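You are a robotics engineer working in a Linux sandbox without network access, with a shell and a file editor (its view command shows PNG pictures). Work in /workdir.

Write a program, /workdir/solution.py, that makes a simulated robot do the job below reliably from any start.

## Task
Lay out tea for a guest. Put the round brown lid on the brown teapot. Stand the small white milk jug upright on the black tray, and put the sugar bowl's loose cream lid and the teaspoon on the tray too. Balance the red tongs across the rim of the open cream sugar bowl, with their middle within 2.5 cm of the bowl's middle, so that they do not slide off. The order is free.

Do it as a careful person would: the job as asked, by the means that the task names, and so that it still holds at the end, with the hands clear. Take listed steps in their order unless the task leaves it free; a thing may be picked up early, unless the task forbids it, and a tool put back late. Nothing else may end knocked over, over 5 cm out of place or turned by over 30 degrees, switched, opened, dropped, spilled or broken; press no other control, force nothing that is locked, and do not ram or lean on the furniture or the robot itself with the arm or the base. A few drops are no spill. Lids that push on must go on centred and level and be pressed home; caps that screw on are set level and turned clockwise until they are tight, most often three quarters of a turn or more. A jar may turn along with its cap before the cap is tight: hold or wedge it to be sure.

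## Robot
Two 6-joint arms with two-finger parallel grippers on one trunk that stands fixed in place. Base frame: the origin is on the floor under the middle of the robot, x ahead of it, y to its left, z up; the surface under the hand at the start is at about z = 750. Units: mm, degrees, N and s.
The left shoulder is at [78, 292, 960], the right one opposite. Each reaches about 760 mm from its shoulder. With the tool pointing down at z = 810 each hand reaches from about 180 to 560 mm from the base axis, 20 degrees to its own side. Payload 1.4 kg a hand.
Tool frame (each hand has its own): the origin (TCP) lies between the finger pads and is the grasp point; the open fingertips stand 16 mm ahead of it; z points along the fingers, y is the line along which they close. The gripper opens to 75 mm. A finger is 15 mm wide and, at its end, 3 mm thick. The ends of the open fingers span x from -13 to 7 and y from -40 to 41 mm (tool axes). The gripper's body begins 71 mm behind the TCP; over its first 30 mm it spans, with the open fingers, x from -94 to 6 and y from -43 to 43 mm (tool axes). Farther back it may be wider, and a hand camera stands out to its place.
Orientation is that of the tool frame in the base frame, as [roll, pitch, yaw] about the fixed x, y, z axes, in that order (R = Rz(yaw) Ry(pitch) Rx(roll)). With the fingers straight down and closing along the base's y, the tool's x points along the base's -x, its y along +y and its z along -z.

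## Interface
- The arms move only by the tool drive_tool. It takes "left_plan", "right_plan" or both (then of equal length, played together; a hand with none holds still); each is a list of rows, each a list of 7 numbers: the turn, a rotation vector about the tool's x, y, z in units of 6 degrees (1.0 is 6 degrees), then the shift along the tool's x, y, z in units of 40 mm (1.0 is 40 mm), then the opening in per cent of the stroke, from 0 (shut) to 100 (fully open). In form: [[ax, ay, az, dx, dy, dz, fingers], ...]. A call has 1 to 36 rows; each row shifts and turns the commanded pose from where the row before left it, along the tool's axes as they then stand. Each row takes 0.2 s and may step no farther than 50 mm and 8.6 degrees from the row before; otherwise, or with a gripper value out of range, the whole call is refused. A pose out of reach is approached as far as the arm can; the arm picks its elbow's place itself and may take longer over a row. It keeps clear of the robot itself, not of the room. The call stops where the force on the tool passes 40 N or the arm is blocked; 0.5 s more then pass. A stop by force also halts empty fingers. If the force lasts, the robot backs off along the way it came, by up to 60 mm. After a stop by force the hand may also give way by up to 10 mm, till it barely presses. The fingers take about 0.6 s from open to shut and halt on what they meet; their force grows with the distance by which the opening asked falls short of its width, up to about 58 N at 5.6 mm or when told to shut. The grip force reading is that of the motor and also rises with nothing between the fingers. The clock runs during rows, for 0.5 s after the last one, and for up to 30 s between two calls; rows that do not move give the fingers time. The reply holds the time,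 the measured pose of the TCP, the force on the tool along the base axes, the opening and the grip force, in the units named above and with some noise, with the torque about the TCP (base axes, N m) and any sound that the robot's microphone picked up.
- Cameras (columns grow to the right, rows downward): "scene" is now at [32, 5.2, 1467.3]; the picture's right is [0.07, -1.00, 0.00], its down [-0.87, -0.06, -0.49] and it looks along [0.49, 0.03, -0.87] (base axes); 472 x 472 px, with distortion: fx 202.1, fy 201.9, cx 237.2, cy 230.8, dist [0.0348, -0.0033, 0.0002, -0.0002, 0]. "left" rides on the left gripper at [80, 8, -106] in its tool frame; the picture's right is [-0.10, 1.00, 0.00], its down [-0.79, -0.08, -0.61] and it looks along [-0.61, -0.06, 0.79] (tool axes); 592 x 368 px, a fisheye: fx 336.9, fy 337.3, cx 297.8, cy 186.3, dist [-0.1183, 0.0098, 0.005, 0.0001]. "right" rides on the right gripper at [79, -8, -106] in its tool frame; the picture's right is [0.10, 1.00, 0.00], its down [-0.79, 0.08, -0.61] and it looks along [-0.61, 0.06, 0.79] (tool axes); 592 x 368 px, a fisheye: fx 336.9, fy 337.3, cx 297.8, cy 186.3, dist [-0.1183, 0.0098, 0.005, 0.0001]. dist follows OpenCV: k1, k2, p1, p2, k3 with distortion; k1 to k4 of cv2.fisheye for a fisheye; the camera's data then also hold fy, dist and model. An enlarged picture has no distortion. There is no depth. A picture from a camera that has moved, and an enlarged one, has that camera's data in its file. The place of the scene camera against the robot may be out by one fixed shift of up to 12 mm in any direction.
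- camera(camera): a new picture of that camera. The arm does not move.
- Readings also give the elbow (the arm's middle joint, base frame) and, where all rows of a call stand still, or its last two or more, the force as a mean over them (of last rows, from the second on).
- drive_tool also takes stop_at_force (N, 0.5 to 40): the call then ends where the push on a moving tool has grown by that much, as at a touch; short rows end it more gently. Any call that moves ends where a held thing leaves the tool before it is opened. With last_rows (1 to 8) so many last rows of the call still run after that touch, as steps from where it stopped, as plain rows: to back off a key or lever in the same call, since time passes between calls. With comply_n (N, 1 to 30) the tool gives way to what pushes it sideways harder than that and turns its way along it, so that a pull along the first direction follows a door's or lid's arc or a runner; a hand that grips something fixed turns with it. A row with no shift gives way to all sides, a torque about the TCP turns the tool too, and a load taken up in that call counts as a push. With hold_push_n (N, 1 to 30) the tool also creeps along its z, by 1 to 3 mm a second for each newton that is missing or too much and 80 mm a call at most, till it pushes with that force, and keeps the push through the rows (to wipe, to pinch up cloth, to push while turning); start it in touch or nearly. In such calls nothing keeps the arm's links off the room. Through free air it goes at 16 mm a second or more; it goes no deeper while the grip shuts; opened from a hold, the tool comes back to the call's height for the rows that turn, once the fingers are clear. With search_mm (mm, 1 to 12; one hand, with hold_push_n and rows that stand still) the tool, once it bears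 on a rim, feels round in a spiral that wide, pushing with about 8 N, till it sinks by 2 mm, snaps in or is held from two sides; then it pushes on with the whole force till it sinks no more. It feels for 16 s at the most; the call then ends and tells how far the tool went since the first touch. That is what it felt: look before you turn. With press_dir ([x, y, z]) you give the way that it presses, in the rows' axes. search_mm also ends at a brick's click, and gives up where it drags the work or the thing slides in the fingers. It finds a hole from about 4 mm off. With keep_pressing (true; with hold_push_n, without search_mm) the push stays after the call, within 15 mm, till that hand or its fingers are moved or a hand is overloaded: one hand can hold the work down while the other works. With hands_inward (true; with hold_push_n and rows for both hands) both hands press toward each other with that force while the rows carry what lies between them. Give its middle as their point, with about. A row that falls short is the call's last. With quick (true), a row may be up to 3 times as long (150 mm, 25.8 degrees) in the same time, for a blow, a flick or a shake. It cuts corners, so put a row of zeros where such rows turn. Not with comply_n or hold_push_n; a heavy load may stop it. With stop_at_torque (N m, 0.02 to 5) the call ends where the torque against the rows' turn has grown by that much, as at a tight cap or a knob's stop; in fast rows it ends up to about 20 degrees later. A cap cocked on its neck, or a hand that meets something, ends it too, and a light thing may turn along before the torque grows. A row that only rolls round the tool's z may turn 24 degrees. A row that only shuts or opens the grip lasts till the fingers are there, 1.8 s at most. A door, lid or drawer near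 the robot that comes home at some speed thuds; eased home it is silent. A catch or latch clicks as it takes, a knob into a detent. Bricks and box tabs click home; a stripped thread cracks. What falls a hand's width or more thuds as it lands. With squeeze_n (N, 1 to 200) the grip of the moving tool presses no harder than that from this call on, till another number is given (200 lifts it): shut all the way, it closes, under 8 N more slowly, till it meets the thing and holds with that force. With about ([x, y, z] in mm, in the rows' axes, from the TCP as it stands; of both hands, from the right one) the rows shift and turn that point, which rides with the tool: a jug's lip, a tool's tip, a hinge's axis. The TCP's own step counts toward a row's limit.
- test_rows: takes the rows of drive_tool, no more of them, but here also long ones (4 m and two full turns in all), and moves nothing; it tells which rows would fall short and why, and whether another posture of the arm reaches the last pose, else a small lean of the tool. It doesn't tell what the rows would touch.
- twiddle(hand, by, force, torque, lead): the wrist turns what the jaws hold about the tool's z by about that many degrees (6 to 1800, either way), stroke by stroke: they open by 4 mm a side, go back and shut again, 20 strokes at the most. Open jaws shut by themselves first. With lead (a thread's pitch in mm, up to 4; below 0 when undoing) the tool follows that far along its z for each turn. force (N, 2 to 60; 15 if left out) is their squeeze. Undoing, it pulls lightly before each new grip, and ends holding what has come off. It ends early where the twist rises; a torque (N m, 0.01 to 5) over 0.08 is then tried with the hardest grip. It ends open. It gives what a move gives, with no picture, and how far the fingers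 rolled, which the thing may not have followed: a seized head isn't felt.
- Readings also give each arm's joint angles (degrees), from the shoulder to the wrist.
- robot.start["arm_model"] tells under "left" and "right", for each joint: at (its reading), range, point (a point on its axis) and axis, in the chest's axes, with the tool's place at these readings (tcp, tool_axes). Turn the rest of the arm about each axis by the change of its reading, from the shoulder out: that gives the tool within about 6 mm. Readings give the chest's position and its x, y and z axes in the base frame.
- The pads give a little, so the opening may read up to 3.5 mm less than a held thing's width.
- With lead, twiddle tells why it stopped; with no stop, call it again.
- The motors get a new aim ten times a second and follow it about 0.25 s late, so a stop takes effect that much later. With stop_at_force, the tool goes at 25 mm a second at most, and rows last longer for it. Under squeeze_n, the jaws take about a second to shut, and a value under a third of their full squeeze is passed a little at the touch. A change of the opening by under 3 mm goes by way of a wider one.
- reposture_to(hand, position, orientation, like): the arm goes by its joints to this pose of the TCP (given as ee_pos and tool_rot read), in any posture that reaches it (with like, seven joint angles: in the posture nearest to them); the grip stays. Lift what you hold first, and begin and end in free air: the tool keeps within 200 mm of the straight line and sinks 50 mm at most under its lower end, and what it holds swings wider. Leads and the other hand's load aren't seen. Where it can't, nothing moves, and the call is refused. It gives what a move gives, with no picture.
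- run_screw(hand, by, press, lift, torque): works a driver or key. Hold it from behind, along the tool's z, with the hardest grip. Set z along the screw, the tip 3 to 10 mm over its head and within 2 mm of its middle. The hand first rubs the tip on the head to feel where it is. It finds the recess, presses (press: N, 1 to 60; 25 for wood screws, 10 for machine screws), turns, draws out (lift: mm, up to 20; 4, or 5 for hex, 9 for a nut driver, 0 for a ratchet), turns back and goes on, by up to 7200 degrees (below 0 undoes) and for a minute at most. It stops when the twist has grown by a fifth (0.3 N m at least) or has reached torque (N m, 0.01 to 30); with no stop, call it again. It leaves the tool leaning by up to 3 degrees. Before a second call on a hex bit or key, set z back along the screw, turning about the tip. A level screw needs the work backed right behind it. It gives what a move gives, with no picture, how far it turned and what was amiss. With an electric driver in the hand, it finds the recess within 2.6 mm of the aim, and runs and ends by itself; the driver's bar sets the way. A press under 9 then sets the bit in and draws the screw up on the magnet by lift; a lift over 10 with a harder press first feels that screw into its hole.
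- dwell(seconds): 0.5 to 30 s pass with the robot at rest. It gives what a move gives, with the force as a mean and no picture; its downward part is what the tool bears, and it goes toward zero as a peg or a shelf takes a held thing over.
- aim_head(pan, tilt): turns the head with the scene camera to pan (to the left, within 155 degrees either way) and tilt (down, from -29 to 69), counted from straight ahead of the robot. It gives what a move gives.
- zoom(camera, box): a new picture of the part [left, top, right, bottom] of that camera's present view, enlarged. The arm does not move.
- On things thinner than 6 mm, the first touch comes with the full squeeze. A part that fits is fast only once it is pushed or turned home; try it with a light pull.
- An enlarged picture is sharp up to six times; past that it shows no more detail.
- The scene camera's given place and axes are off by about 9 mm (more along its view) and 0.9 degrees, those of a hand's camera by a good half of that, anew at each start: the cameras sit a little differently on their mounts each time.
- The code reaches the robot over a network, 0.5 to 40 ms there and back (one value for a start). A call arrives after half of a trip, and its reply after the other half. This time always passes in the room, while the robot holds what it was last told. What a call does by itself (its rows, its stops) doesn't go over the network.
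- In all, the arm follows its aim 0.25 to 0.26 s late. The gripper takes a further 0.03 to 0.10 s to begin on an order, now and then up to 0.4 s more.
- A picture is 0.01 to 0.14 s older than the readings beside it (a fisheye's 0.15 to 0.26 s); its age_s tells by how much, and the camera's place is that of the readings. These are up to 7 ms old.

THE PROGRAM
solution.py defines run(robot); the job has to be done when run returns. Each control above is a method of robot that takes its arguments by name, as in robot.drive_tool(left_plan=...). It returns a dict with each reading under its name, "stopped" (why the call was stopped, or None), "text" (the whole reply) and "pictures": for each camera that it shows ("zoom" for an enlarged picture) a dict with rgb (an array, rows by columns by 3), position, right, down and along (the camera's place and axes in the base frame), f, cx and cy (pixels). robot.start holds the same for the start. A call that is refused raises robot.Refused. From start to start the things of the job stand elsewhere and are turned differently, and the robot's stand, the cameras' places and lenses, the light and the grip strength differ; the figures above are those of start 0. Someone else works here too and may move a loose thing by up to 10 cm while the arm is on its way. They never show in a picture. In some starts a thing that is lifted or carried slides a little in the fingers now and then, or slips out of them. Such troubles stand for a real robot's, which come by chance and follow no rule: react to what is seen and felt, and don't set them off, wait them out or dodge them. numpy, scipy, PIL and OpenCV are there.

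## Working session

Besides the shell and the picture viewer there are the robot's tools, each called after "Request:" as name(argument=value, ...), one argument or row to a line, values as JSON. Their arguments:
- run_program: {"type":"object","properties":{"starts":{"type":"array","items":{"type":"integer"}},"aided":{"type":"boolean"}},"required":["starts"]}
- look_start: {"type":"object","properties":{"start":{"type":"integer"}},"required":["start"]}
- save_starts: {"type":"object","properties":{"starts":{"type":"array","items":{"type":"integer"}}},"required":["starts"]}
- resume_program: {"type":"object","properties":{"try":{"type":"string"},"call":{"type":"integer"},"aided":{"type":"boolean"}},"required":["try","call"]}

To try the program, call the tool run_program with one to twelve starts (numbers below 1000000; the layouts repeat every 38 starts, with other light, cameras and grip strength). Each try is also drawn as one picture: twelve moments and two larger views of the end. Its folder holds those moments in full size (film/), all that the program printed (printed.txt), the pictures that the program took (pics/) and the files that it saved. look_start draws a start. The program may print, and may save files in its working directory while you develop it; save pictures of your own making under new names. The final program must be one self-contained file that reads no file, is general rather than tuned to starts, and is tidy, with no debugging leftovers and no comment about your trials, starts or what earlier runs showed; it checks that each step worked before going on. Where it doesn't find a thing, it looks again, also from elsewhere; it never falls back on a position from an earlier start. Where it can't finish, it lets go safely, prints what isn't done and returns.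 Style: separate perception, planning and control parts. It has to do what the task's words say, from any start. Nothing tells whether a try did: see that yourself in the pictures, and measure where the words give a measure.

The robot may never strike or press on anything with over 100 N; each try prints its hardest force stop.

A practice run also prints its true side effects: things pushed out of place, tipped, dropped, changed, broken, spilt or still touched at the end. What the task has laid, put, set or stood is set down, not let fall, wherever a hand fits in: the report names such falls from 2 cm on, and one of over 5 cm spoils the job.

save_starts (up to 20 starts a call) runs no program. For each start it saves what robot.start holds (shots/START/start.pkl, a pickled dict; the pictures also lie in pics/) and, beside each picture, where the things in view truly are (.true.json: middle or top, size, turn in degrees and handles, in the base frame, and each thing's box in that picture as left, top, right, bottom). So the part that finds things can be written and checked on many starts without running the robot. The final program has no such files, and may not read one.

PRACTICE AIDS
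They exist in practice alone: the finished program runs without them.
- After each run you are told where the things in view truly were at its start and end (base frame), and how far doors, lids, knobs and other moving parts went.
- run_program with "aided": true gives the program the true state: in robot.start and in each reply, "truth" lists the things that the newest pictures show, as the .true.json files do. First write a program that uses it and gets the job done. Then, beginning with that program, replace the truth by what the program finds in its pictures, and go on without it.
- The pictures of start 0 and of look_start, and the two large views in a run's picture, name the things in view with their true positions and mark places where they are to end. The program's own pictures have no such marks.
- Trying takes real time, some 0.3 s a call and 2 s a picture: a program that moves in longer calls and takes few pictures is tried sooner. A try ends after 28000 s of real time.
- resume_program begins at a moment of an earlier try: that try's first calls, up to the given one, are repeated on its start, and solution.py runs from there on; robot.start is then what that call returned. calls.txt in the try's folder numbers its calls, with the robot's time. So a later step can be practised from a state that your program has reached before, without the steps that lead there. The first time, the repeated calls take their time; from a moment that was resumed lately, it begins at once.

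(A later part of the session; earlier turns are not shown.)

```bash
cd /workdir && cat parts/c_rims.py && cat dev/t54.py dev/t55.py dev/lib.py
```

```text
# ---- Round things are found and measured by their outlines ----

TEAPOT, POT_LID, JUG, BOWL_LID, BOWL, TONGS, SPOON, TRAY = (
    'teapot', 'teapot lid', 'milk jug', 'sugar bowl lid', 'sugar bowl', 'tongs', 'teaspoon', 'tray')


@dataclass(frozen=True)
class Ring:
    """The outer (side 1) or inner (side -1) outline of a ring-shaped bead; `layer` is higher inside it."""
    radius: float
    tube: float
    height: float
    side: int = 1
    layer: str = 'light'


RIMS = {
    POT_LID: (Ring(33.9, 2.5, 7.8, 1, 'red'),),
    BOWL_LID: (Ring(36.8, 2.3, 7.9),),
    TEAPOT: (Ring(33.7, 1.4, 89.3, -1, 'dark'),),
    BOWL: (Ring(37.2, 1.7, 63.3, -1, 'dark'), Ring(37.0, 1.7, 63.3)),
    JUG: (Ring(29.8, 1.4, 98.6, -1, 'dark'), Ring(29.3, 1.4, 98.6)),
}
LIDS = (POT_LID, BOWL_LID)
# The lids' knobs, the teapot lid's skirt and the jug's foot.
BEADS = {POT_LID: (Ring(3.3, 6.0, 34.0), Ring(29.6, 1.0, 0.3)), BOWL_LID: (Ring(3.8, 5.7, 30.3),), JUG: (Ring(28.0, 3.0, 3.0),)}
# Heights and radii of each round thing's flank.
FLANKS = {
    POT_LID: ((10.5, 13, 16, 18.5, 20), (34.6, 29.7, 23.4, 15, 7)),
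    BOWL_LID: ((10, 12, 14, 16, 17), (38, 32, 24, 15, 7)),
    TEAPOT: ((5, 15, 27, 39, 51, 63, 73, 81, 85), (41.9, 48.3, 55.1, 58.3, 58.3, 55.4, 52, 47.3, 42.5)),
    BOWL: ((8, 18, 28, 38, 48, 59), (35, 41.2, 44.4, 43.9, 41.4, 39.3)),
    JUG: ((8, 20, 32, 44, 56, 68, 80, 94), (31.5, 35, 37.5, 36.8, 34.2, 31.3, 29.6, 30)),
}
ROUND = heading(np.arange(0.0, 360.0, 5.0))


def unit(v):
    return v / (np.linalg.norm(v, axis=-1, keepdims=True) + 1e-9)


def ring_contour(ring, eye):
    """Where sight lines from an eye graze a ring, and the normals there; all in the thing's frame."""
    around = ROUND if ring.radius > 10 else ROUND[::3]
    circle = ring.radius * around + ring.height * UP
    sight = circle - eye
    normals = unit(np.abs(sight[:, 2:]) * around - np.sign(sight[:, 2:]) * (sight * around).sum(1, keepdims=True) * UP)
    return circle + ring.side * ring.tube * normals, normals


def flank_contour(flank, eye):
    profile = CubicSpline(*flank)
    z = np.linspace(flank[0][0], flank[0][-1], 26)
    radius, slope = profile(z), profile(z, 1)
    cosine = (radius - slope * (z - eye[2])) / span(eye)
    grazed = np.tile(np.abs(cosine) < 1, 2)
    angle = np.degrees(np.arccos(np.clip(cosine, -1, 1)))
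    around = heading(bearing(eye) + np.r_[angle, -angle])[grazed]
    z, radius, slope = (np.tile(a, 2)[grazed, None] for a in (z, radius, slope))
    return radius * around + z * UP, unit(around - slope * UP)


def hidden_by(name, pose, eye, points, margin):
    """Which points a round thing's body, grown by `margin`, hides from an eye."""
    (heights, radii), rim = FLANKS[name], RIMS[name][0]
    if name in LIDS:
        heights, radii = (0, 6, 6.5, *heights, 40), (32, 32, rim.radius + rim.tube, *radii, 7)
    probes = pose.local(points + np.arange(2, 130, 1.5)[:, None, None] * unit(eye - points))
    outside = np.maximum(np.maximum(heights[0] - probes[..., 2], probes[..., 2] - heights[-1]),
                         span(probes) - np.interp(probes[..., 2], heights, radii))
    return outside.min(0) < margin


def contours(view, name, pose, close, before=()):
    """A round thing's outlines as (layer, points, normals) in its own frame.

    From afar these are its rims. From close by they are all its outlines that neither the thing itself nor the
    (name, pose) pairs in `before` hide, and they may be lighter or darker than their background.
    """
    eye = pose.local(view.pose.p)
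    if not close:
        return [(ring.layer, *ring_contour(ring, eye)) for ring in RIMS[name]]
    parts = [ring_contour(ring, eye) for ring in RIMS[name] + BEADS.get(name, ())] + [flank_contour(FLANKS[name], eye)]
    points, normals = map(np.concatenate, zip(*parts))
    hidden = hidden_by(name, pose, view.pose.p, pose.apply(points), -1.0)
    for other in before:
        hidden |= hidden_by(*other, view.pose.p, pose.apply(points), 1.5)
    return [('colour', points[~hidden], normals[~hidden])]


def drawn(view, pose, points, normals):
    """The pixels of contour points and their normals in the picture."""
    pixels = view.project(pose.apply(points))
    return pixels, unit(view.project(pose.apply(points + 0.1 * normals)) - pixels)


def outline(view, ring, pose):
    return drawn(view, pose, *ring_contour(ring, pose.local(view.pose.p)))


def trace(view, layer, pixels, normals, reach):
    """The offsets along their normals of the steps in the picture near some pixels; NaN where there is none."""
    steps = np.arange(-reach - 1, reach + 1.01, 0.5)
    probes = pixels[:, None] + steps[None, :, None] * normals[:, None]
    along = normals[:, None, ::-1] * [1, -1]
    sideways = (-1.5, 0, 1.5) if layer == 'colour' else (0,)
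    profile = np.mean([sample(view.layer(layer), probes + side * along) for side in sideways], 0)
    fall = profile[:, :-2] - profile[:, 2:]
    if layer == 'colour':
        fall = np.sqrt((fall**2).mean(-1) + 4 * fall.var(-1))
    best = np.argmax(fall * np.exp(-0.5 * (steps[1:-1] / reach) ** 2), 1)
    rows, inner = np.arange(len(fall)), np.clip(best, 1, fall.shape[1] - 2)
    before, peak, after = fall[rows, inner - 1], fall[rows, inner], fall[rows, inner + 1]
    fine = np.clip(0.5 * (before - after) / np.minimum(before - 2 * peak + after, -1e-6), -1, 1)
    good = view.shows(probes).all(1) & (best == inner) & (peak > 0.015)
    return np.where(good, steps[1:-1][inner] + 0.5 * fine, np.nan)


@dataclass
class Sighting:
    """A round thing as measured in one view, and the share of its outlines that the picture bears out."""
    pose: Pose
    support: float


def fit_round(view, name, guess, rise=0.0, lean=0.0, close=False, before=()):
    """Fit a round thing's pose to its outlines; `rise` (mm) and `lean` (degrees) say how far those may differ."""
    pivot = RIMS[name][0].height * UP
    spread = vec(20.0, 20.0, max(rise, 0.01), max(lean, 0.01), max(lean, 0.01))

    def posed(x):
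        x = x * spread
        R = guess.R @ turn([x[3], x[4], 0.0])
        return Pose(guess.apply(pivot + x[:3]) - R @ pivot, R)

    def gaps(x):
        return ((view.project(posed(x).apply(points)) - found) * across).sum(1)

    x = np.zeros(5)
    for reach in (5, 3, 2):
        traced = []
        for layer, points, normals in contours(view, name, posed(x), close, before):
            pixels, across = drawn(view, posed(x), points, normals)
            traced.append((points, across, pixels + trace(view, layer, pixels, across, reach)[:, None] * across))
        points, across, found = map(np.concatenate, zip(*traced))
        count, good = len(points), np.isfinite(found[:, 0])
        points, across, found = points[good], across[good], found[good]
        for _ in range(4):
            miss = gaps(x)
            slope = np.stack([gaps(x + 0.01 * e) - miss for e in np.eye(5)], 1) / 0.01
            weight = 2 / (1 + (miss / (0.3 * reach)) ** 2)
            x -= np.linalg.solve(slope.T * weight @ slope + np.eye(5), slope.T @ (weight * miss) + x)
    return Sighting(posed(x), (np.abs(gaps(x)) < 0.9).sum() / count)


def edge_weights(view, pose, points, normals):
    """What an image of edge directions holds where its edges run along an outline."""
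    x, y = drawn(view, pose, points, normals)[1].T
    return np.c_[x * x - y * y, 2 * x * y]


def weighted_mean(view, image, points, weights):
    """The mean of an image times weights over points (..., n, 3); it counts for less where few are in view."""
    pixels = view.project(points)
    shown = view.shows(pixels)
    values = (sample(image, pixels).reshape(*shown.shape, -1) * weights).sum(-1)
    return (values * shown).sum(-1) / np.maximum(shown.sum(-1), 0.6 * len(weights))


def agreement(view, name, pose, before=(), shifts=np.zeros((1, 3)), spread=0.5):
    """How well a close view's edges run along a round thing's outlines, up to 1, for each shift of the thing."""
    _, points, normals = contours(view, name, pose, True, before)[0]
    return weighted_mean(view, blur(view.layer('edges'), spread), pose.apply(points) + shifts[:, None],
                         edge_weights(view, pose, points, normals))


def sight_close(view, name, guess, reach, rise=4.0, lean=0.5, before=()):
    """The best sighting of a round thing within `reach` mm of a guess in a hand view."""
    steps = np.arange(-reach, reach + 0.1, 2.0)
    shifts = block(steps, steps, np.arange(-1.5 * rise, 1.5 * rise + 0.1, 2))
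    votes = agreement(view, name, guess, before, shifts, 2.0) - 0.016 * (shifts[:, 2] / max(rise, 1)) ** 2
    found = []
    for _ in range(3):
        shift = shifts[votes.argmax()]
        votes[np.linalg.norm(shifts - shift, axis=1) < 7] = -1
        pose = fit_round(view, name, guess.shifted(shift), rise, lean, True, before).pose
        found.append(Sighting(pose, agreement(view, name, pose, before)[0]))
    return max(found, key=lambda seen: seen.support)


def slopes(view, layer):
    """Directions in which a layer falls, as two images of at most unit length."""
    key = 'slopes ' + layer
    if key not in view.layers:
        dy, dx = np.gradient(blur(view.layer(layer), 1.2))
        length = np.hypot(dx, dy) + 0.012
        view.layers[key] = np.stack([-dx, -dy]) / length * view.valid
    return view.layers[key]


def rim_votes(view, name, pose, reach=None):
    """How well the rim fits, from -1 to 1, when shifted by whole pixels; the middle is the unshifted rim.

    With no `reach` the result is as large as the picture and holds the fit of a rim centred on each pixel.
    """
    votes = 0.0
    for ring in RIMS[name]:
        pixels, normals = outline(view, ring, pose)
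        middle = np.round(view.project(pose.apply(ring.height * UP))).astype(int)
        offsets = np.clip(np.round(pixels).astype(int) - middle, -300, 300)
        half = np.abs(offsets).max()
        for image, weights in zip(slopes(view, ring.layer), normals.T):
            kernel = np.zeros((2 * half + 1,) * 2, np.float32)
            np.add.at(kernel, (offsets[:, 1] + half, offsets[:, 0] + half), weights / len(ROUND) / len(RIMS[name]))
            if reach is None:
                votes = votes + cv2.filter2D(image, -1, kernel, borderType=cv2.BORDER_CONSTANT)
            else:
                size = 2 * (reach + half) + 1
                shift = np.float32([[1, 0, reach + half - middle[0]], [0, 1, reach + half - middle[1]]])
                votes = votes + cv2.matchTemplate(cv2.warpAffine(image, shift, (size, size)), kernel, cv2.TM_CCORR)
    return votes


def peaks(image, count, apart):
    """The pixels of the highest values, at least `apart` pixels from each other."""
    image, found = image.copy(), []
    for _ in range(count):
        pixel = cv2.minMaxLoc(image)[3]
        found.append(vec(*pixel))
        cv2.circle(image, pixel, apart, -9.0, -1)
    return found


def standing(x, y, z=DESK, yaw=0.0):
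    return Pose(vec(x, y, z), yawed(yaw))


def rim_centre(name, pose):
    return pose.apply(RIMS[name][0].height * UP)


def disc_colour(view, pose, height, inner, outer):
    """Median light, red and blue over a ring-shaped patch of a thing."""
    points = pose.apply(np.linspace(inner, outer, 6)[:, None, None] * ROUND[::2] + height * UP)
    return vec(*[np.nanmedian(np.r_[view.values(name, points).ravel(), 0]) for name in ('light', 'red', 'blue')])


# Lowest and highest light, red and blue inside each rim.
RIM_COLOURS = {
    POT_LID: ((-1.25, 0.23, -1.0), (-0.3, 0.5, -0.45)),
    BOWL_LID: ((0.05, -0.15, 0.02), (0.8, 0.03, 0.25)),
    TEAPOT: ((-3.0, 0.1, -1.2), (-1.6, 0.9, -0.1)),
    BOWL: ((-1.1, -0.12, -0.2), (0.0, 0.08, 0.3)),
    JUG: ((-1.2, -0.12, 0.04), (-0.1, 0.04, 0.35)),
}


def has_colour(view, name, pose, height):
    lowest, highest = RIM_COLOURS[name]
    colour = disc_colour(view, pose, height, 8, RIMS[name][0].radius - 7)
    return np.all(colour > lowest) and np.all(colour < highest)


def find_round(plan, name, others=()):
    """The likeliest pose of a round thing anywhere on the desk in a plan view, but not at one of `others`; or None."""
    height = RIMS[name][0].height
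    votes = rim_votes(plan, name, standing(*plan.pose.p[:2]))
    best, best_score = None, 0.38
    for pixel in peaks(votes, 12, 20):
        pose = standing(*plan.at_height(pixel, DESK + height)[0, :2])
        if has_colour(plan, name, pose, height) and all(span(pose.p - other.p) > 45 for other in others):
            pose = fit_round(plan, name, pose).pose
            score = agreement(plan, name, pose, spread=1.0)[0]
            if score > best_score:
                best, best_score = standing(*pose.p[:2]), score
    return best
from lib import *
# cache all in-hand views of round things
D=[]
for run in sys.argv[1:]:
    first=None
    for o in views(run,'hand'):
        if o['load'] not in RIMS: first=None; continue
        first=first or o['held']; n=o['load']
        if n==POT_LID: continue
        v=o['view'].seen_from(o['tool'].inverse()@o['view'].pose); T={t['name']:t for t in o['truth']}
        D.append(dict(run=run,i=o['i'],name=n,rgb=v.rgb.astype(np.uint8),valid=v.valid,pose=(v.pose.p,v.pose.R),focal=v.focal,centre=v.centre,dist=v.dist,tool=(o['tool'].p,o['tool'].R),held=o['held'],pot=first,tilt=T.get(n,{}).get('tilt')))
old=pickle.load(open('/tmp/held.pkl','rb')) if os.path.exists('/tmp/held.pkl') else []
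pickle.dump([d for d in old if d['run'] not in sys.argv[1:]]+D,open('/tmp/held.pkl','wb')); print(len(D))
from lib import *
ims=[]; R=[]
for o in seats('held'):
    if o['name']!=JUG: continue
    v=o['view']; h=o['pot']; p=round_in_hand(v,JUG,h); g=p.apply(GRIPS[JUG].point)-h.apply(GRIPS[JUG].point)
    tilt=np.degrees(np.arccos((o['tool']@p).R[2,2])); s=agreement(v,JUG,p)[0]; R.append((s,*g,tilt-(o['tilt'] or 0)))
    if np.linalg.norm(g)>7 or abs(R[-1][-1])>4:
        print(o['run'],o['i'],np.round(R[-1],2),o['tilt'])
        im=u8((v.rgb/255)**.7*255); draw(im,v.project(p.apply(contours(v,JUG,p,True)[0][1]))[::2],r=12); cv2.putText(im,o['run'][9:]+' '+str(o['i']),(150,320),0,.6,(0,255,255)); ims.append(im[:330,140:440])
R=np.array(R); print(len(R),np.percentile(R,[5,50,95],axis=0)); save('a',ims[:18],6)
import os,sys,glob,pickle,time,json
sys.path.insert(0,'/workdir/dev')
for _f in sorted(glob.glob('/workdir/parts/[a-y]_*.py')): exec(compile(open(_f).read(),_f,'exec'))
from truth import truth as _truth
def truth(s): return _truth(s%38)
np.set_printoptions(precision=2,suppress=True,linewidth=170)
def load(run): return pickle.load(open(f'/workdir/runs/{run}/log.pkl','rb'))
def pic(d): return View(next(iter(d['pictures'].values())))
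def u8(im): return np.ascontiguousarray(np.clip(im,0,255).astype(np.uint8))
def draw(im,uv,s=1,col=(0,255,0),r=14):
    for u in np.atleast_2d(uv):
        if np.all(np.abs(u)<1e4): cv2.circle(im,tuple(int(k) for k in np.round(((u+.5)*s-.5)*16)),r,col,-1,cv2.LINE_AA,4)
def save(name,ims,n):
    ims=[u8(i if i.ndim==3 else np.dstack([i]*3)) for i in ims]; h=max(i.shape[0] for i in ims); w=max(i.shape[1] for i in ims)
    ims=[np.pad(i,((0,h-i.shape[0]),(0,w-i.shape[1]),(0,0))) for i in ims]
    ims+=[ims[0]*0]*(-len(ims)%n)
    cv2.imwrite('/workdir/v/'+name+'.png',np.vstack([np.hstack(ims[i:i+n]) for i in range(0,len(ims),n)])[:,:,::-1])
S9=[49,51,53,57,65,69,70,71,72,73,74]
def dbg(*a):
    if os.environ.get("D"): print(*[round(float(x),3) if isinstance(x,(float,np.floating)) else x for x in a],end=" ")
from replay import replay
def views(run,kind):
    L=load(run)
    for o in replay(run):
        if o['kind']!=kind: continue
        o=dict(o); o['things']={n:Pose(*p) for n,p in o['things'].items()}
        if kind=='hand':
            v=pic(L[o['i']][1]); hide_gripper(v,Pose(*o['mount']),o['gap']); o['view']=v.seen_from(Pose(*o['pose'])); o['tool']=Pose(*o['tool'])
        else:
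            ov=pic(L[o['i']][1]); T=[pic(d) for t,d in L[o['i']+1:o['i']+9]]
            for t in T: match_exposure(t,ov)
            cam=corrected(ov.pose,o['head']); o['view']=plan_view([v.seen_from(cam) for v in T+[ov]],cam.p,*DESK_AREA)
        yield o
def seats(f='seat'):
    for d in pickle.load(open('/tmp/'+f+'.pkl','rb')):
        p,R=d['pose']; v=View(dict(rgb=d['rgb'],position=p,right=R[:,0],down=R[:,1],along=R[:,2],f=d['focal'][0],fy=d['focal'][1],cx=d['centre'][0],cy=d['centre'][1],dist=d['dist'],model='fisheye')); v.valid=d['valid']
        yield dict(d,view=v,tool=Pose(*d['tool']),held=Pose(*d['held']),pot=Pose(*d['pot']))
def plans():
    for d in pickle.load(open('/tmp/plans.pkl','rb')):
        v=View(dict(rgb=d['rgb'],position=d['eye'],right=[0,-1,0],down=[-1,0,0],along=[0,0,-1],f=d['focal'][0],cx=d['centre'][0],cy=d['centre'][1])); v.valid=d['valid']
        yield dict(d,view=v,things={n:Pose(*p) for n,p in d['things'].items()})
```

```bash
cd /workdir && cat parts/a_head.py parts/a_kin.py parts/h_control.py
```

```text
"""Lay out tea for a guest with a two-armed robot.

The file has five parts: geometry, perception, calibration, planning and control; the job itself
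comes last. Lengths are in mm and angles in degrees, in the robot's base frame unless stated.
"""
import copy
from collections import Counter
from contextlib import suppress
from dataclasses import dataclass, field, replace

import cv2
import numpy as np
from scipy.interpolate import CubicSpline
from scipy.spatial.transform import Rotation

# ======================================================================================
# Geometry
# ======================================================================================

HANDS = ('left', 'right')
DESK = 750.0
UP = np.array([0.0, 0.0, 1.0])


def vec(*values):
    return np.array(values, float)


def turn(rotvec):
    """Rotation matrix of a rotation vector in degrees."""
    return cv2.Rodrigues(np.radians(np.asarray(rotvec, float)))[0]


def rotvec_of(matrix):
    return np.degrees(Rotation.from_matrix(matrix).as_rotvec())


def yawed(angle):
    return turn([0.0, 0.0, angle])


def heading(angle):
    """Level unit vector(s) at the given yaw."""
    a = np.radians(angle)
    return np.stack([np.cos(a), np.sin(a), 0 * a], -1)


def bearing(v):
    return np.degrees(np.arctan2(v[..., 1], v[..., 0]))


def wrap(angle):
    return (angle + 180.0) % 360.0 - 180.0


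def level(v):
    return np.asarray(v, float) * [1.0, 1.0, 0.0]


def span(v):
    """Level length of vector(s)."""
    return np.hypot(v[..., 0], v[..., 1])


def pointing(yaw, pitch):
    """Tool axes with the fingers `pitch` off straight down towards `yaw`, closing level."""
    yaw, pitch = np.broadcast_arrays(np.radians(yaw), np.radians(pitch))
    cy, sy, cp, sp = np.cos(yaw), np.sin(yaw), np.cos(pitch), np.sin(pitch)
    return np.stack([np.stack([-cp * cy, -cp * sy, -sp], -1),
                     np.stack([-sy, cy, 0 * cy], -1),
                     np.stack([sp * cy, sp * sy, -cp], -1)], -1)


@dataclass
class Pose:
    """A place `p` and axes `R` (as columns)."""
    p: np.ndarray
    R: np.ndarray

    def __matmul__(self, other):
        return Pose(self.p + self.R @ other.p, self.R @ other.R)

    def inverse(self):
        return Pose(-self.R.T @ self.p, self.R.T)

    def apply(self, points):
        return np.asarray(points) @ self.R.T + self.p

    def local(self, points):
        return (np.asarray(points) - self.p) @ self.R

    def shifted(self, by):
        return Pose(self.p + by, self.R)

    def angle_to(self, other):
        return np.linalg.norm(rotvec_of(self.R.T @ other.R))

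    def toward(self, other, share):
        return Pose(self.p + share * (other.p - self.p), turn(share * rotvec_of(other.R @ self.R.T)) @ self.R)


STILL = Pose(np.zeros(3), np.eye(3))


# ---- The arms: joints are base, shoulder, elbow, wrist pitch, wrist side and roll ----

SHOULDERS = {'left': vec(60, 300, 960), 'right': vec(60, -300, 960)}
SHOULDER_OUT, UPPER_ARM, FOREARM, WRIST_LINK = 20.0, 264.0, vec(245, 60), 74.0
WRIST_TO_TCP = vec(44, 0, 166.3)


def joints_for(hand, p, R):
    """Joint angles for TCP places and axes (any number), and by how many mm the arm could stretch further."""
    wrist = p - R @ WRIST_TO_TCP - SHOULDERS[hand]
    base = bearing(wrist)
    out, z = heading(base), R[..., 2]
    pitch = np.arctan2((z * out).sum(-1), -z[..., 2])
    side = np.arcsin(np.clip((z * heading(base + 90)).sum(-1), -1, 1))
    ahead = np.cos(pitch)[..., None] * out + np.sin(pitch)[..., None] * UP
    roll = np.arctan2(-(R[..., 1] * ahead).sum(-1), -(R[..., 0] * ahead).sum(-1))
    r, h = span(wrist) - SHOULDER_OUT - WRIST_LINK * np.sin(pitch), wrist[..., 2] + WRIST_LINK * np.cos(pitch)
    a, b, d = UPPER_ARM, np.hypot(*FOREARM), np.hypot(r, h)
    bend = np.arccos(np.clip((d * d - a * a - b * b) / (2 * a * b), -1, 1))
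    shoulder = np.arctan2(r, h) - np.arctan2(b * np.sin(bend), a + b * np.cos(bend))
    elbow = bend + np.arctan2(FOREARM[1], FOREARM[0])
    angles = [np.radians(base), shoulder, elbow, np.pi - pitch - shoulder - elbow, side, roll]
    return np.degrees(np.stack(angles, -1)), a + b - d


def pose_at(hand, joints):
    """The TCP's pose at the given joint angles."""
    base, shoulder, elbow, wrist, side, roll = joints
    slants = np.radians(np.cumsum([90, shoulder - 90, elbow, -90, 90 + wrist]))
    lengths = vec(SHOULDER_OUT, UPPER_ARM, *FOREARM, WRIST_LINK)
    R = pointing(base, 180 - shoulder - elbow - wrist) @ turn([-side, 0, 0]) @ turn([0, 0, -roll])
    return Pose(SHOULDERS[hand] + lengths @ np.sin(slants) * heading(base) + lengths @ np.cos(slants) * UP
                + R @ WRIST_TO_TCP, R)


# ======================================================================================
# Control
# ======================================================================================

class Setback(Exception):
    """A step did not go as planned; the desk is to be looked at afresh."""


class Motors:
    """Turns paths into drive rows and keeps track of what each hand was last told. Poses are as the motors read them."""

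    def __init__(self, robot):
        self.robot = robot
        self.state = robot.start
        self.aim = {hand: self.reading(hand) for hand in HANDS}
        self.opening = dict.fromkeys(HANDS, FULL_GAP)

    def reading(self, hand):
        R = Rotation.from_euler('xyz', self.state[hand + '_tool_rot'], degrees=True).as_matrix()
        return Pose(vec(*self.state[hand + '_ee_pos']), R)

    def gap(self, hand):
        return self.state[hand + '_finger_gap']

    def give(self, hand):
        """How far the hand is from its command."""
        return self.reading(hand).p - self.aim[hand].p

    def row(self, change, opening):
        return [*(rotvec_of(change.R) / 6).tolist(), *(change.p / 40).tolist(), 100 * min(opening / FULL_GAP, 1.0)]

    def rows(self, hand, path, step):
        rows, now = [], self.aim[hand]
        for goal in path:
            count = int(np.ceil(max(np.linalg.norm(goal.p - now.p) / step, now.angle_to(goal) / min(7.5, step / 3), 1e-6)))
            for left in range(count, 0, -1):
                after = now.toward(goal, 1 / left)
                rows.append(self.row(now.inverse() @ after, self.opening[hand]))
                now = after
        return rows

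    def drive(self, paths, step=40.0, **options):
        """Move hands through poses, at most `step` mm a row. True if nothing cut the move short."""
        plans = {hand: self.rows(hand, path, step) for hand, path in paths.items()}
        length = max(map(len, plans.values()))
        for hand, rows in plans.items():
            rows += [self.row(STILL, self.opening[hand])] * (length - len(rows))
        for first in range(0, length, 36):
            self.state = self.robot.drive_tool(**{hand + '_plan': rows[first:first + 36]
                                                  for hand, rows in plans.items()}, **options)
            if self.state['stopped'] or 'short by' in self.state['text']:
                dbg('      stop:', self.state['stopped'] or self.state['text'][self.state['text'].index('short by') - 100:][:250])
                self.aim.update({hand: self.reading(hand) for hand in paths})
                return False
        self.aim.update({hand: path[-1] for hand, path in paths.items()})
        return True

    def shut(self, hand, force):
        self.opening[hand] = 0.0
        self.drive({hand: [self.aim[hand]]}, squeeze_n=force)

    def open(self, hand, gap):
        """Open the fingers gently, so that a springy thing doesn't jump."""
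        gaps = np.r_[np.linspace(self.gap(hand) + 4, gap, 5), gap]
        self.opening[hand] = gap
        self.state = self.robot.drive_tool(**{hand + '_plan': [self.row(STILL, float(g)) for g in gaps]})

    def wait(self):
        self.state = self.robot.dwell(seconds=0.5)


# How far friction alone may hold a sinking hand above its command.
FREE_GIVE = 12.0
PARKED = {'left': Pose(vec(220, 480, 1000), pointing(45, 0)), 'right': Pose(vec(220, -480, 1000), pointing(-45, 0))}


class Arm:
    """One arm, moved in true coordinates. While it holds a thing, `load` is its name and `held` its pose in tool axes."""

    def __init__(self, motors, hand):
        self.motors, self.hand = motors, hand
        self.model = ArmModel(hand)
        self.load = self.held = None

    def where(self):
        return self.model.true(self.motors.reading(self.hand))

    def drive(self, path, step, **options):
        whole = self.motors.drive({self.hand: path}, step, **options)
        self.check_load()
        return whole

    def check_load(self):
        if self.load:
            name, (least, most) = self.load, GRIPS[self.load].held
            if not least < self.motors.gap(self.hand) < most:
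                self.load = None
                raise Setback('the %s is not in the hand (%.0f mm between the fingers)' % (name, self.motors.gap(self.hand)))

    def follow(self, path, step):
        """Move through poses, allowing for as much sag as the arm has now."""
        sag = max(-self.motors.give(self.hand)[2], 0) * bool(self.load)
        if not self.drive([self.model.reading_for(pose).shifted(sag * UP) for pose in path], step):
            raise Setback('the %s arm was stopped' % self.hand)

    def swing(self, reading):
        """Go round the shoulder to a pose, high above the things."""
        p, R = sweep(self.hand, self.motors.aim[self.hand], reading, 0, 7)
        self.drive([Pose(*pose) for pose in zip(p[1:], R[1:])], 40)

    def travel(self, goal, things):
        """Move the empty hand to a place over a pose; where its reach allows, higher than anything may stand."""
        for solids in (np.r_[obstacles(things), ANYWHERE], obstacles(things)):
            if way := route(self.hand, self.where(), goal, hand_points(FULL_GAP), solids, 35):
                return self.follow(way[1][:-1:2], 45)
        raise Setback('there is no way for the %s hand' % self.hand)

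    def withdraw(self, things):
        try:
            self.travel(self.model.true(PARKED[self.hand]), things)
        except Setback:
            now = self.motors.reading(self.hand)
            inward = unit(level(SHOULDERS[self.hand] - now.p))
            self.drive([now.shifted(max(950 - now.p[2], 0) * (UP + 0.4 * inward))], 20)
            self.swing(PARKED[self.hand])

    def nudge(self, want, down, gain=0.7):
        """One small step down that also steers towards a reading. Returns how far the hand sank."""
        now, aim = self.motors.reading(self.hand), self.motors.aim[self.hand]
        dbg('    nudge', want.p - now.p, now.p - aim.p, down, self.motors.state[self.hand + '_wrist_force'])
        twist = turn(0.7 * gain * rotvec_of(want.R @ now.R.T))
        step = Pose(aim.p + gain * level(want.p - now.p) - down * UP, twist @ aim.R)
        if span(aim.p - now.p) > 25 or not self.drive([step], 15):
            raise Setback('the %s hand met something' % self.hand)
        return now.p[2] - self.motors.reading(self.hand).p[2]

    def approach(self, goal, tolerance, step):
        """Get over a pose and to its height in small steps, making up for the joints' give as it shows.

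        The joints are soft, so a touch shows as the hand falling behind its command.
        """
        want, behind = self.model.reading_for(goal), -6.0
        for _ in range(30):
            miss = self.motors.reading(self.hand).p - want.p
            stuck = behind > 11 and self.motors.give(self.hand)[2] > FREE_GIVE
            if stuck or (span(miss) < tolerance and -3 < miss[2] < 1.5 * tolerance):
                break
            down = np.clip(0.8 * miss[2], -step, step * (span(miss) < 2 * tolerance + 1))
            sunk = self.nudge(want, down)
            behind = 0.0 if sunk > down / 2 > 1 else behind + down - sunk
        if np.linalg.norm(self.motors.reading(self.hand).p - want.p) > 2 * tolerance + 5:
            raise Setback('the %s hand could not get there' % self.hand)

    def creep(self, goal, step=4.0):
        """Lower the hand, steering it over a pose, till it bears lightly on something. Returns its height over the pose.

        Friction too holds the hand back for a moment, so it has to fall further behind where no touch is expected.
        """
        want, behind = self.model.reading_for(goal), -6.0
        for _ in range(40):
            above, give = self.motors.reading(self.hand).p[2] - want.p[2], self.motors.give(self.hand)
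            touches = behind > 4 if above < 5 else behind > 9 and give[2] > FREE_GIVE
            if touches or span(give) > 16 or above < -18:
                break
            sunk = self.nudge(want, step, 0.7 * (behind < 4))
            behind = 0.0 if sunk > step / 2 else behind + step - sunk
        return self.where().p[2] - goal.p[2]

    def relax(self):
        """Stop pressing, without moving."""
        now, aim = self.motors.reading(self.hand), self.motors.aim[self.hand]
        self.drive([Pose(vec(*now.p[:2], max(aim.p[2], now.p[2])), aim.R)], 15)

    def rise(self, by):
        """Go straight up: steered at first, while the joints' friction turns round and things are still near."""
        goal = self.where().shifted(by * UP)
        with suppress(Setback):
            self.approach(self.where().shifted(min(by, 24) * UP), 4, 7)
        self.drive([self.motors.aim[self.hand].shifted(max(goal.p[2] - self.where().p[2], 0) * UP)], 15)

    def grasp(self, name, pose):
        self.held = gripped(name, self.where(), pose)
        self.motors.shut(self.hand, 30)
        dbg('gap', self.motors.gap(self.hand))
        self.load = name
        self.check_load()

    def let_go(self):
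        self.relax()
        gap, self.load = GRIPS[self.load].gap, None
        self.motors.open(self.hand, gap)


# Middles and half widths of the enlarged pictures that cover the desk.
TILES = [(310, y, 215) for y in (-390, -90, 210, 510)] + [(640, y, 225) for y in (-300, 0, 280, 540)]
DESK_AREA = (178, 900), (-560, 720)


class Cameras:
    """Takes pictures and turns them into views from where the cameras truly are."""

    def __init__(self, robot, motors):
        self.robot, self.motors = robot, motors
        self.head = np.zeros(6)
        self.mounts = {hand: motors.reading(hand).inverse() @ View(robot.start['pictures'][hand]).pose for hand in HANDS}

    def desk(self):
        """A plan view of the whole desk from the head."""
        whole = View(self.robot.camera(camera='scene')['pictures']['scene'])
        views, size = [whole], vec(*whole.rgb.shape[1::-1])
        for x, y, half in TILES:
            half *= whole.focal[0] / np.linalg.norm(vec(x, y, DESK) - whole.pose.p)
            middle = np.clip(whole.project(vec(x, y, DESK)), half + 1, size - half - 1)
            box = np.r_[middle - half, middle + half].tolist()
            views.append(View(self.robot.zoom(camera='scene', box=box)['pictures']['zoom']))
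            match_exposure(views[-1], whole)
        camera = corrected(whole.pose, self.head)
        return plan_view([view.seen_from(camera) for view in views], camera.p, *DESK_AREA)

    def raw_look(self, hand):
        self.motors.wait()
        return Look(hand, self.motors.reading(hand), View(self.robot.camera(camera=hand)['pictures'][hand]))

    def look(self, arm):
        look = self.raw_look(arm.hand)
        hide_gripper(look.view, arm.model.mount, self.motors.gap(arm.hand))
        return look.view.seen_from(arm.model.camera(look.reading))


def in_tool_axes(view, arm):
    return view.seen_from(arm.where().inverse() @ view.pose)
```

```bash
cd /workdir && cat parts/g_plan.py | sed -n 1,150p; cat dev/t29.py; ls runs | tail -40
```

```text
# ======================================================================================
# Planning
# ======================================================================================

def post(radius, top):
    return (0, 0, 0, 0, radius, top)


# Each thing as upright solids: the ends (x, y) of a stroke, its radius and its top, in the thing's frame.
SHAPES = {
    TEAPOT: [post(59, 68), post(53, 81), post(47, 89), post(37, 94), (55, 0, 98, 0, 8, 89), (-55, 0, -101, 0, 11, 95)],
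    POT_LID: [post(36.5, 12), post(26, 19), post(10, 40)],
    BOWL_LID: [post(39.5, 12), post(26, 16), post(10, 36)],
    JUG: [post(37.5, 55), post(33, 72), post(31, 100), (36, 0, 71, 0, 7, 89), (-28, 0, -33, 0, 7, 100)],
    BOWL: [post(44.5, 50), post(40, 65)],
    TONGS: [(-86, 0, 77, 22, 8, 30), (-86, 0, 77, -22, 8, 30)],
    SPOON: [(-66, 0, 25, 0, 5, 13), (38, 0, 56, 0, 14, 14)],
    TRAY: [(-158, y, 158, y, 3, 22) for y in (-109, 109)] + [(x, -109, x, 109, 3, 22) for x in (-158, 158)],
}
ROBOT_BASE = np.array([(65, -460, 65, 460, 100, 905)], float)
# All the room in which a loose thing might stand.
ANYWHERE = np.array([(400, 0, 400, 0, 900, DESK + 85)])
HOVER = 45.0
JOINT_RANGE = np.array([(-110, 110), (-88, 118), (14, 175), (-88, 88), (-88, 88), (-118, 118)], float)


@dataclass(frozen=True)
class Grip:
    """How to take a thing: the point between the pads, the opening to come with, and the width when held."""
    point: tuple
    gap: float
    held: tuple
    best_pitch: float
    across: bool = False
    skews: tuple = (0,)
    slides: tuple = (0,)


GRIPS = {
    POT_LID: Grip((0, 0, 33), 50, (12, 22), 32),
    BOWL_LID: Grip((0, 0, 30), 50, (12, 22), 25),
    JUG: Grip((0, 0, 78), 75, (52, 68), 25),
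    SPOON: Grip((-4, 0, 8), 36, (1, 11), 10, True, (-20, -10, 0, 10, 20), (-30, -15, 0, 8)),
    TONGS: Grip((-2, 0, 14), 60, (8, 42), 10, True, (-8, 0, 8), (-20, -10, 0, 8)),
}


def solids_of(name, pose, parts=slice(None)):
    shape = np.array(SHAPES[name], float)[parts]
    ends = [pose.apply(np.c_[shape[:, i:i + 2], 0 * shape[:, 0]])[:, :2] for i in (0, 2)]
    return np.c_[ends[0], ends[1], shape[:, 4], shape[:, 5] + pose.p[2]]


def obstacles(things, *left_out):
    return np.concatenate([ROBOT_BASE] + [solids_of(name, pose) for name, pose in things.items() if name not in left_out])


def beside_and_above(points, solids):
    """Level distance and height of points (..., n, 3) from each solid, as two (..., n, solids) arrays."""
    points, solids = points.astype(np.float32)[..., None], solids.astype(np.float32)
    x, y = points[..., 0, :] - solids[:, 0], points[..., 1, :] - solids[:, 1]
    dx, dy = solids[:, 2] - solids[:, 0], solids[:, 3] - solids[:, 1]
    share = np.clip((x * dx + y * dy) / (dx * dx + dy * dy + 1e-6), 0, 1)
    return np.sqrt((x - share * dx) ** 2 + (y - share * dy) ** 2) - solids[:, 4], points[..., 2, :] - solids[:, 5]


def clearance(points, solids):
    return np.maximum(*beside_and_above(points, solids)).min((-1, -2))


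def block(xs, ys, zs):
    return np.stack(np.meshgrid(xs, ys, zs), -1).reshape(-1, 3).astype(float)


def block4(*axes):
    return [a.ravel().astype(float) for a in np.meshgrid(*axes)]


def hand_points(gap):
    """Points on the fingers, the gripper's body and its camera, in tool axes."""
    fingers = np.r_[finger_points(gap, -1)[::2], finger_points(gap, 1)[::2]]
    return np.r_[fingers, block(np.linspace(-94, 6, 5), np.linspace(-45, 45, 5), [-70]),
                 block([-94, -44, 6], [-45, 45], [-100]), block([-76, -12], [-32, 32], [-135, -170]),
                 block([70, 88, 106], [-22, 0, 22], [-92, -128]), block([25, 48], [-15, 15], [-104])]


def underside(name):
    """Points round the lower outline of a thing, in its own frame."""
    points = []
    for x0, y0, x1, y1, radius, _ in SHAPES[name]:
        stroke = line((x0, y0, 0), (x1, y1, 0), 1 + int(np.hypot(x1 - x0, y1 - y0) / 18))
        points.append((stroke[:, None] + radius * ROUND[::6 if len(stroke) == 1 else 18]).reshape(-1, 3))
    return np.concatenate(points)


def placed(points, p, R):
    return np.einsum('...ij,nj->...ni', R, points) + p[..., None, :]


def strain(hand, p, R, reserve=5.0):
    """A cost that grows as poses near the limits of the arm, and is infinite within `reserve` mm or degrees of them."""
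    joints, spare = joints_for(hand, p, R)
    margin = np.minimum(joints - JOINT_RANGE[:, 0], JOINT_RANGE[:, 1] - joints).min(-1)
    cost = 3 * ramp(spare, 22, 4) + 3 * ramp(margin, 18, 6) + (joints[..., 4] / 45) ** 2 + (joints[..., 5] / 90) ** 2
    return np.where(np.minimum(spare, margin) > reserve, cost, np.inf)


def crowding(gaps):
    return np.where(gaps > 3, 12 * ramp(gaps, 24, 3) ** 2, np.inf)


def reach_costs(hand, p, R):
    """The strain of coming straight down to each pose."""
    return np.maximum(strain(hand, p, R), strain(hand, p + HOVER * UP, R))


def support_of(name, z):
    """The thing that bears another whose foot is at height z; None for the desk or the tray."""
    return {POT_LID: TEAPOT, TONGS: BOWL}.get(name) if z > DESK + 30 else None


def hand_costs(name, p, R, support, things, load=np.zeros((0, 3))):
    """The cost of the open hand's nearness to the desk and the things, with the points of its load."""
    body = hand_points(GRIPS[name].gap)
    upper = placed(body[body[:, 2] < -15], p, R)
    costs = crowding(clearance(placed(np.r_[body, load], p, R), obstacles(things, name, support)))
    costs += crowding(upper[:, body[body[:, 2] < -15, 2] < -30, 2].min(-1) - DESK)
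    return costs + crowding(clearance(upper, solids_of(support, things[support]))) if support in things else costs


def grasps(name, things):
    """All ways to take a thing as (cost, hand, tool pose), cheapest first."""
    grip, pose, found = GRIPS[name], things[name], []
    own_yaw, support = bearing(pose.R[:, 0]), support_of(name, pose.p[2])
    for hand in HANDS:
        if grip.across:
            skew, pitch, along, flip = block4(grip.skews, np.arange(-30, 61, 5), grip.slides, (0, 180))
            yaw, costs = own_yaw + flip + skew, (skew / 12) ** 2 + (along / 20) ** 2
        else:
            swing, pitch, along, costs = block4(np.arange(-90, 91, 10), np.arange(10, 66, 5), [0], [0])
            yaw = bearing(pose.p - SHOULDERS[hand]) + swing
        R = pointing(yaw, pitch)
        p = pose.apply(grip.point + along[:, None] * [1, 0, 0]) - R @ PAD
        costs = costs + ((pitch - grip.best_pitch) / 20) ** 2 + reach_costs(hand, p, R)
        if name == JUG:
            costs[np.abs(np.sin(np.radians(yaw - own_yaw))) > 0.8] = np.inf
        p, R, costs = (a[np.isfinite(costs)] for a in (p, R, costs))
        costs += hand_costs(name, p, R, support, things)
from lib import *
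import re
# in-hand motion from truth; offsets in free descent
for run in sys.argv[1:]:
    L=load(run); prev={}
    for i,(k,d) in enumerate(L):
        T={t['name']:t for t in d.get('truth') or [] if 'centre' in t and 'yaw' in t}
        for h in HANDS:
            if h+'_finger_gap' not in d: continue
            g=d[h+'_finger_gap']; R=Rotation.from_euler('xyz',d[h+'_tool_rot'],degrees=True).as_matrix(); P=Pose(vec(*d[h+'_ee_pos']),R)
            if d.get(h+'_gripper_force',0)<10 or g<1: prev.pop(h,None); continue
            near=[(np.linalg.norm(vec(*t['centre'])-P.p),n) for n,t in T.items() if n in GRIPS]
            if not near or min(near)[0]>70: continue
            n=min(near)[1]; q=np.r_[P.local(vec(*T[n]['centre'])),T[n].get('tilt') or 0,g]
            if h in prev and prev[h][0]==n and (abs(q[3]-prev[h][1][3])>4 or abs(q[2]-prev[h][1][2])>4.5): print(run,i,k,n,prev[h][1],q,len(d['args'].get(h+'_plan',[])),T[n]['centre'][2])
            prev[h]=n,q
    print(run, list(L[100][1]['pictures']))
016_start8
016_start9
017_start8
018_start15
018_start19
018_start25
018_start28
018_start5
018_start6
018_start7
018_start8
019_start8
020_start0
020_start10
020_start11
020_start12
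020_start13
020_start3
020_start31
020_start33
020_start34
020_start36
021_start14
021_start16
021_start18
021_start20
021_start21
021_start22
021_start23
021_start24
021_start26
021_start27
021_start29
021_start41
022_start30
022_start32
022_start35
022_start37
022_start52
022_start55
```

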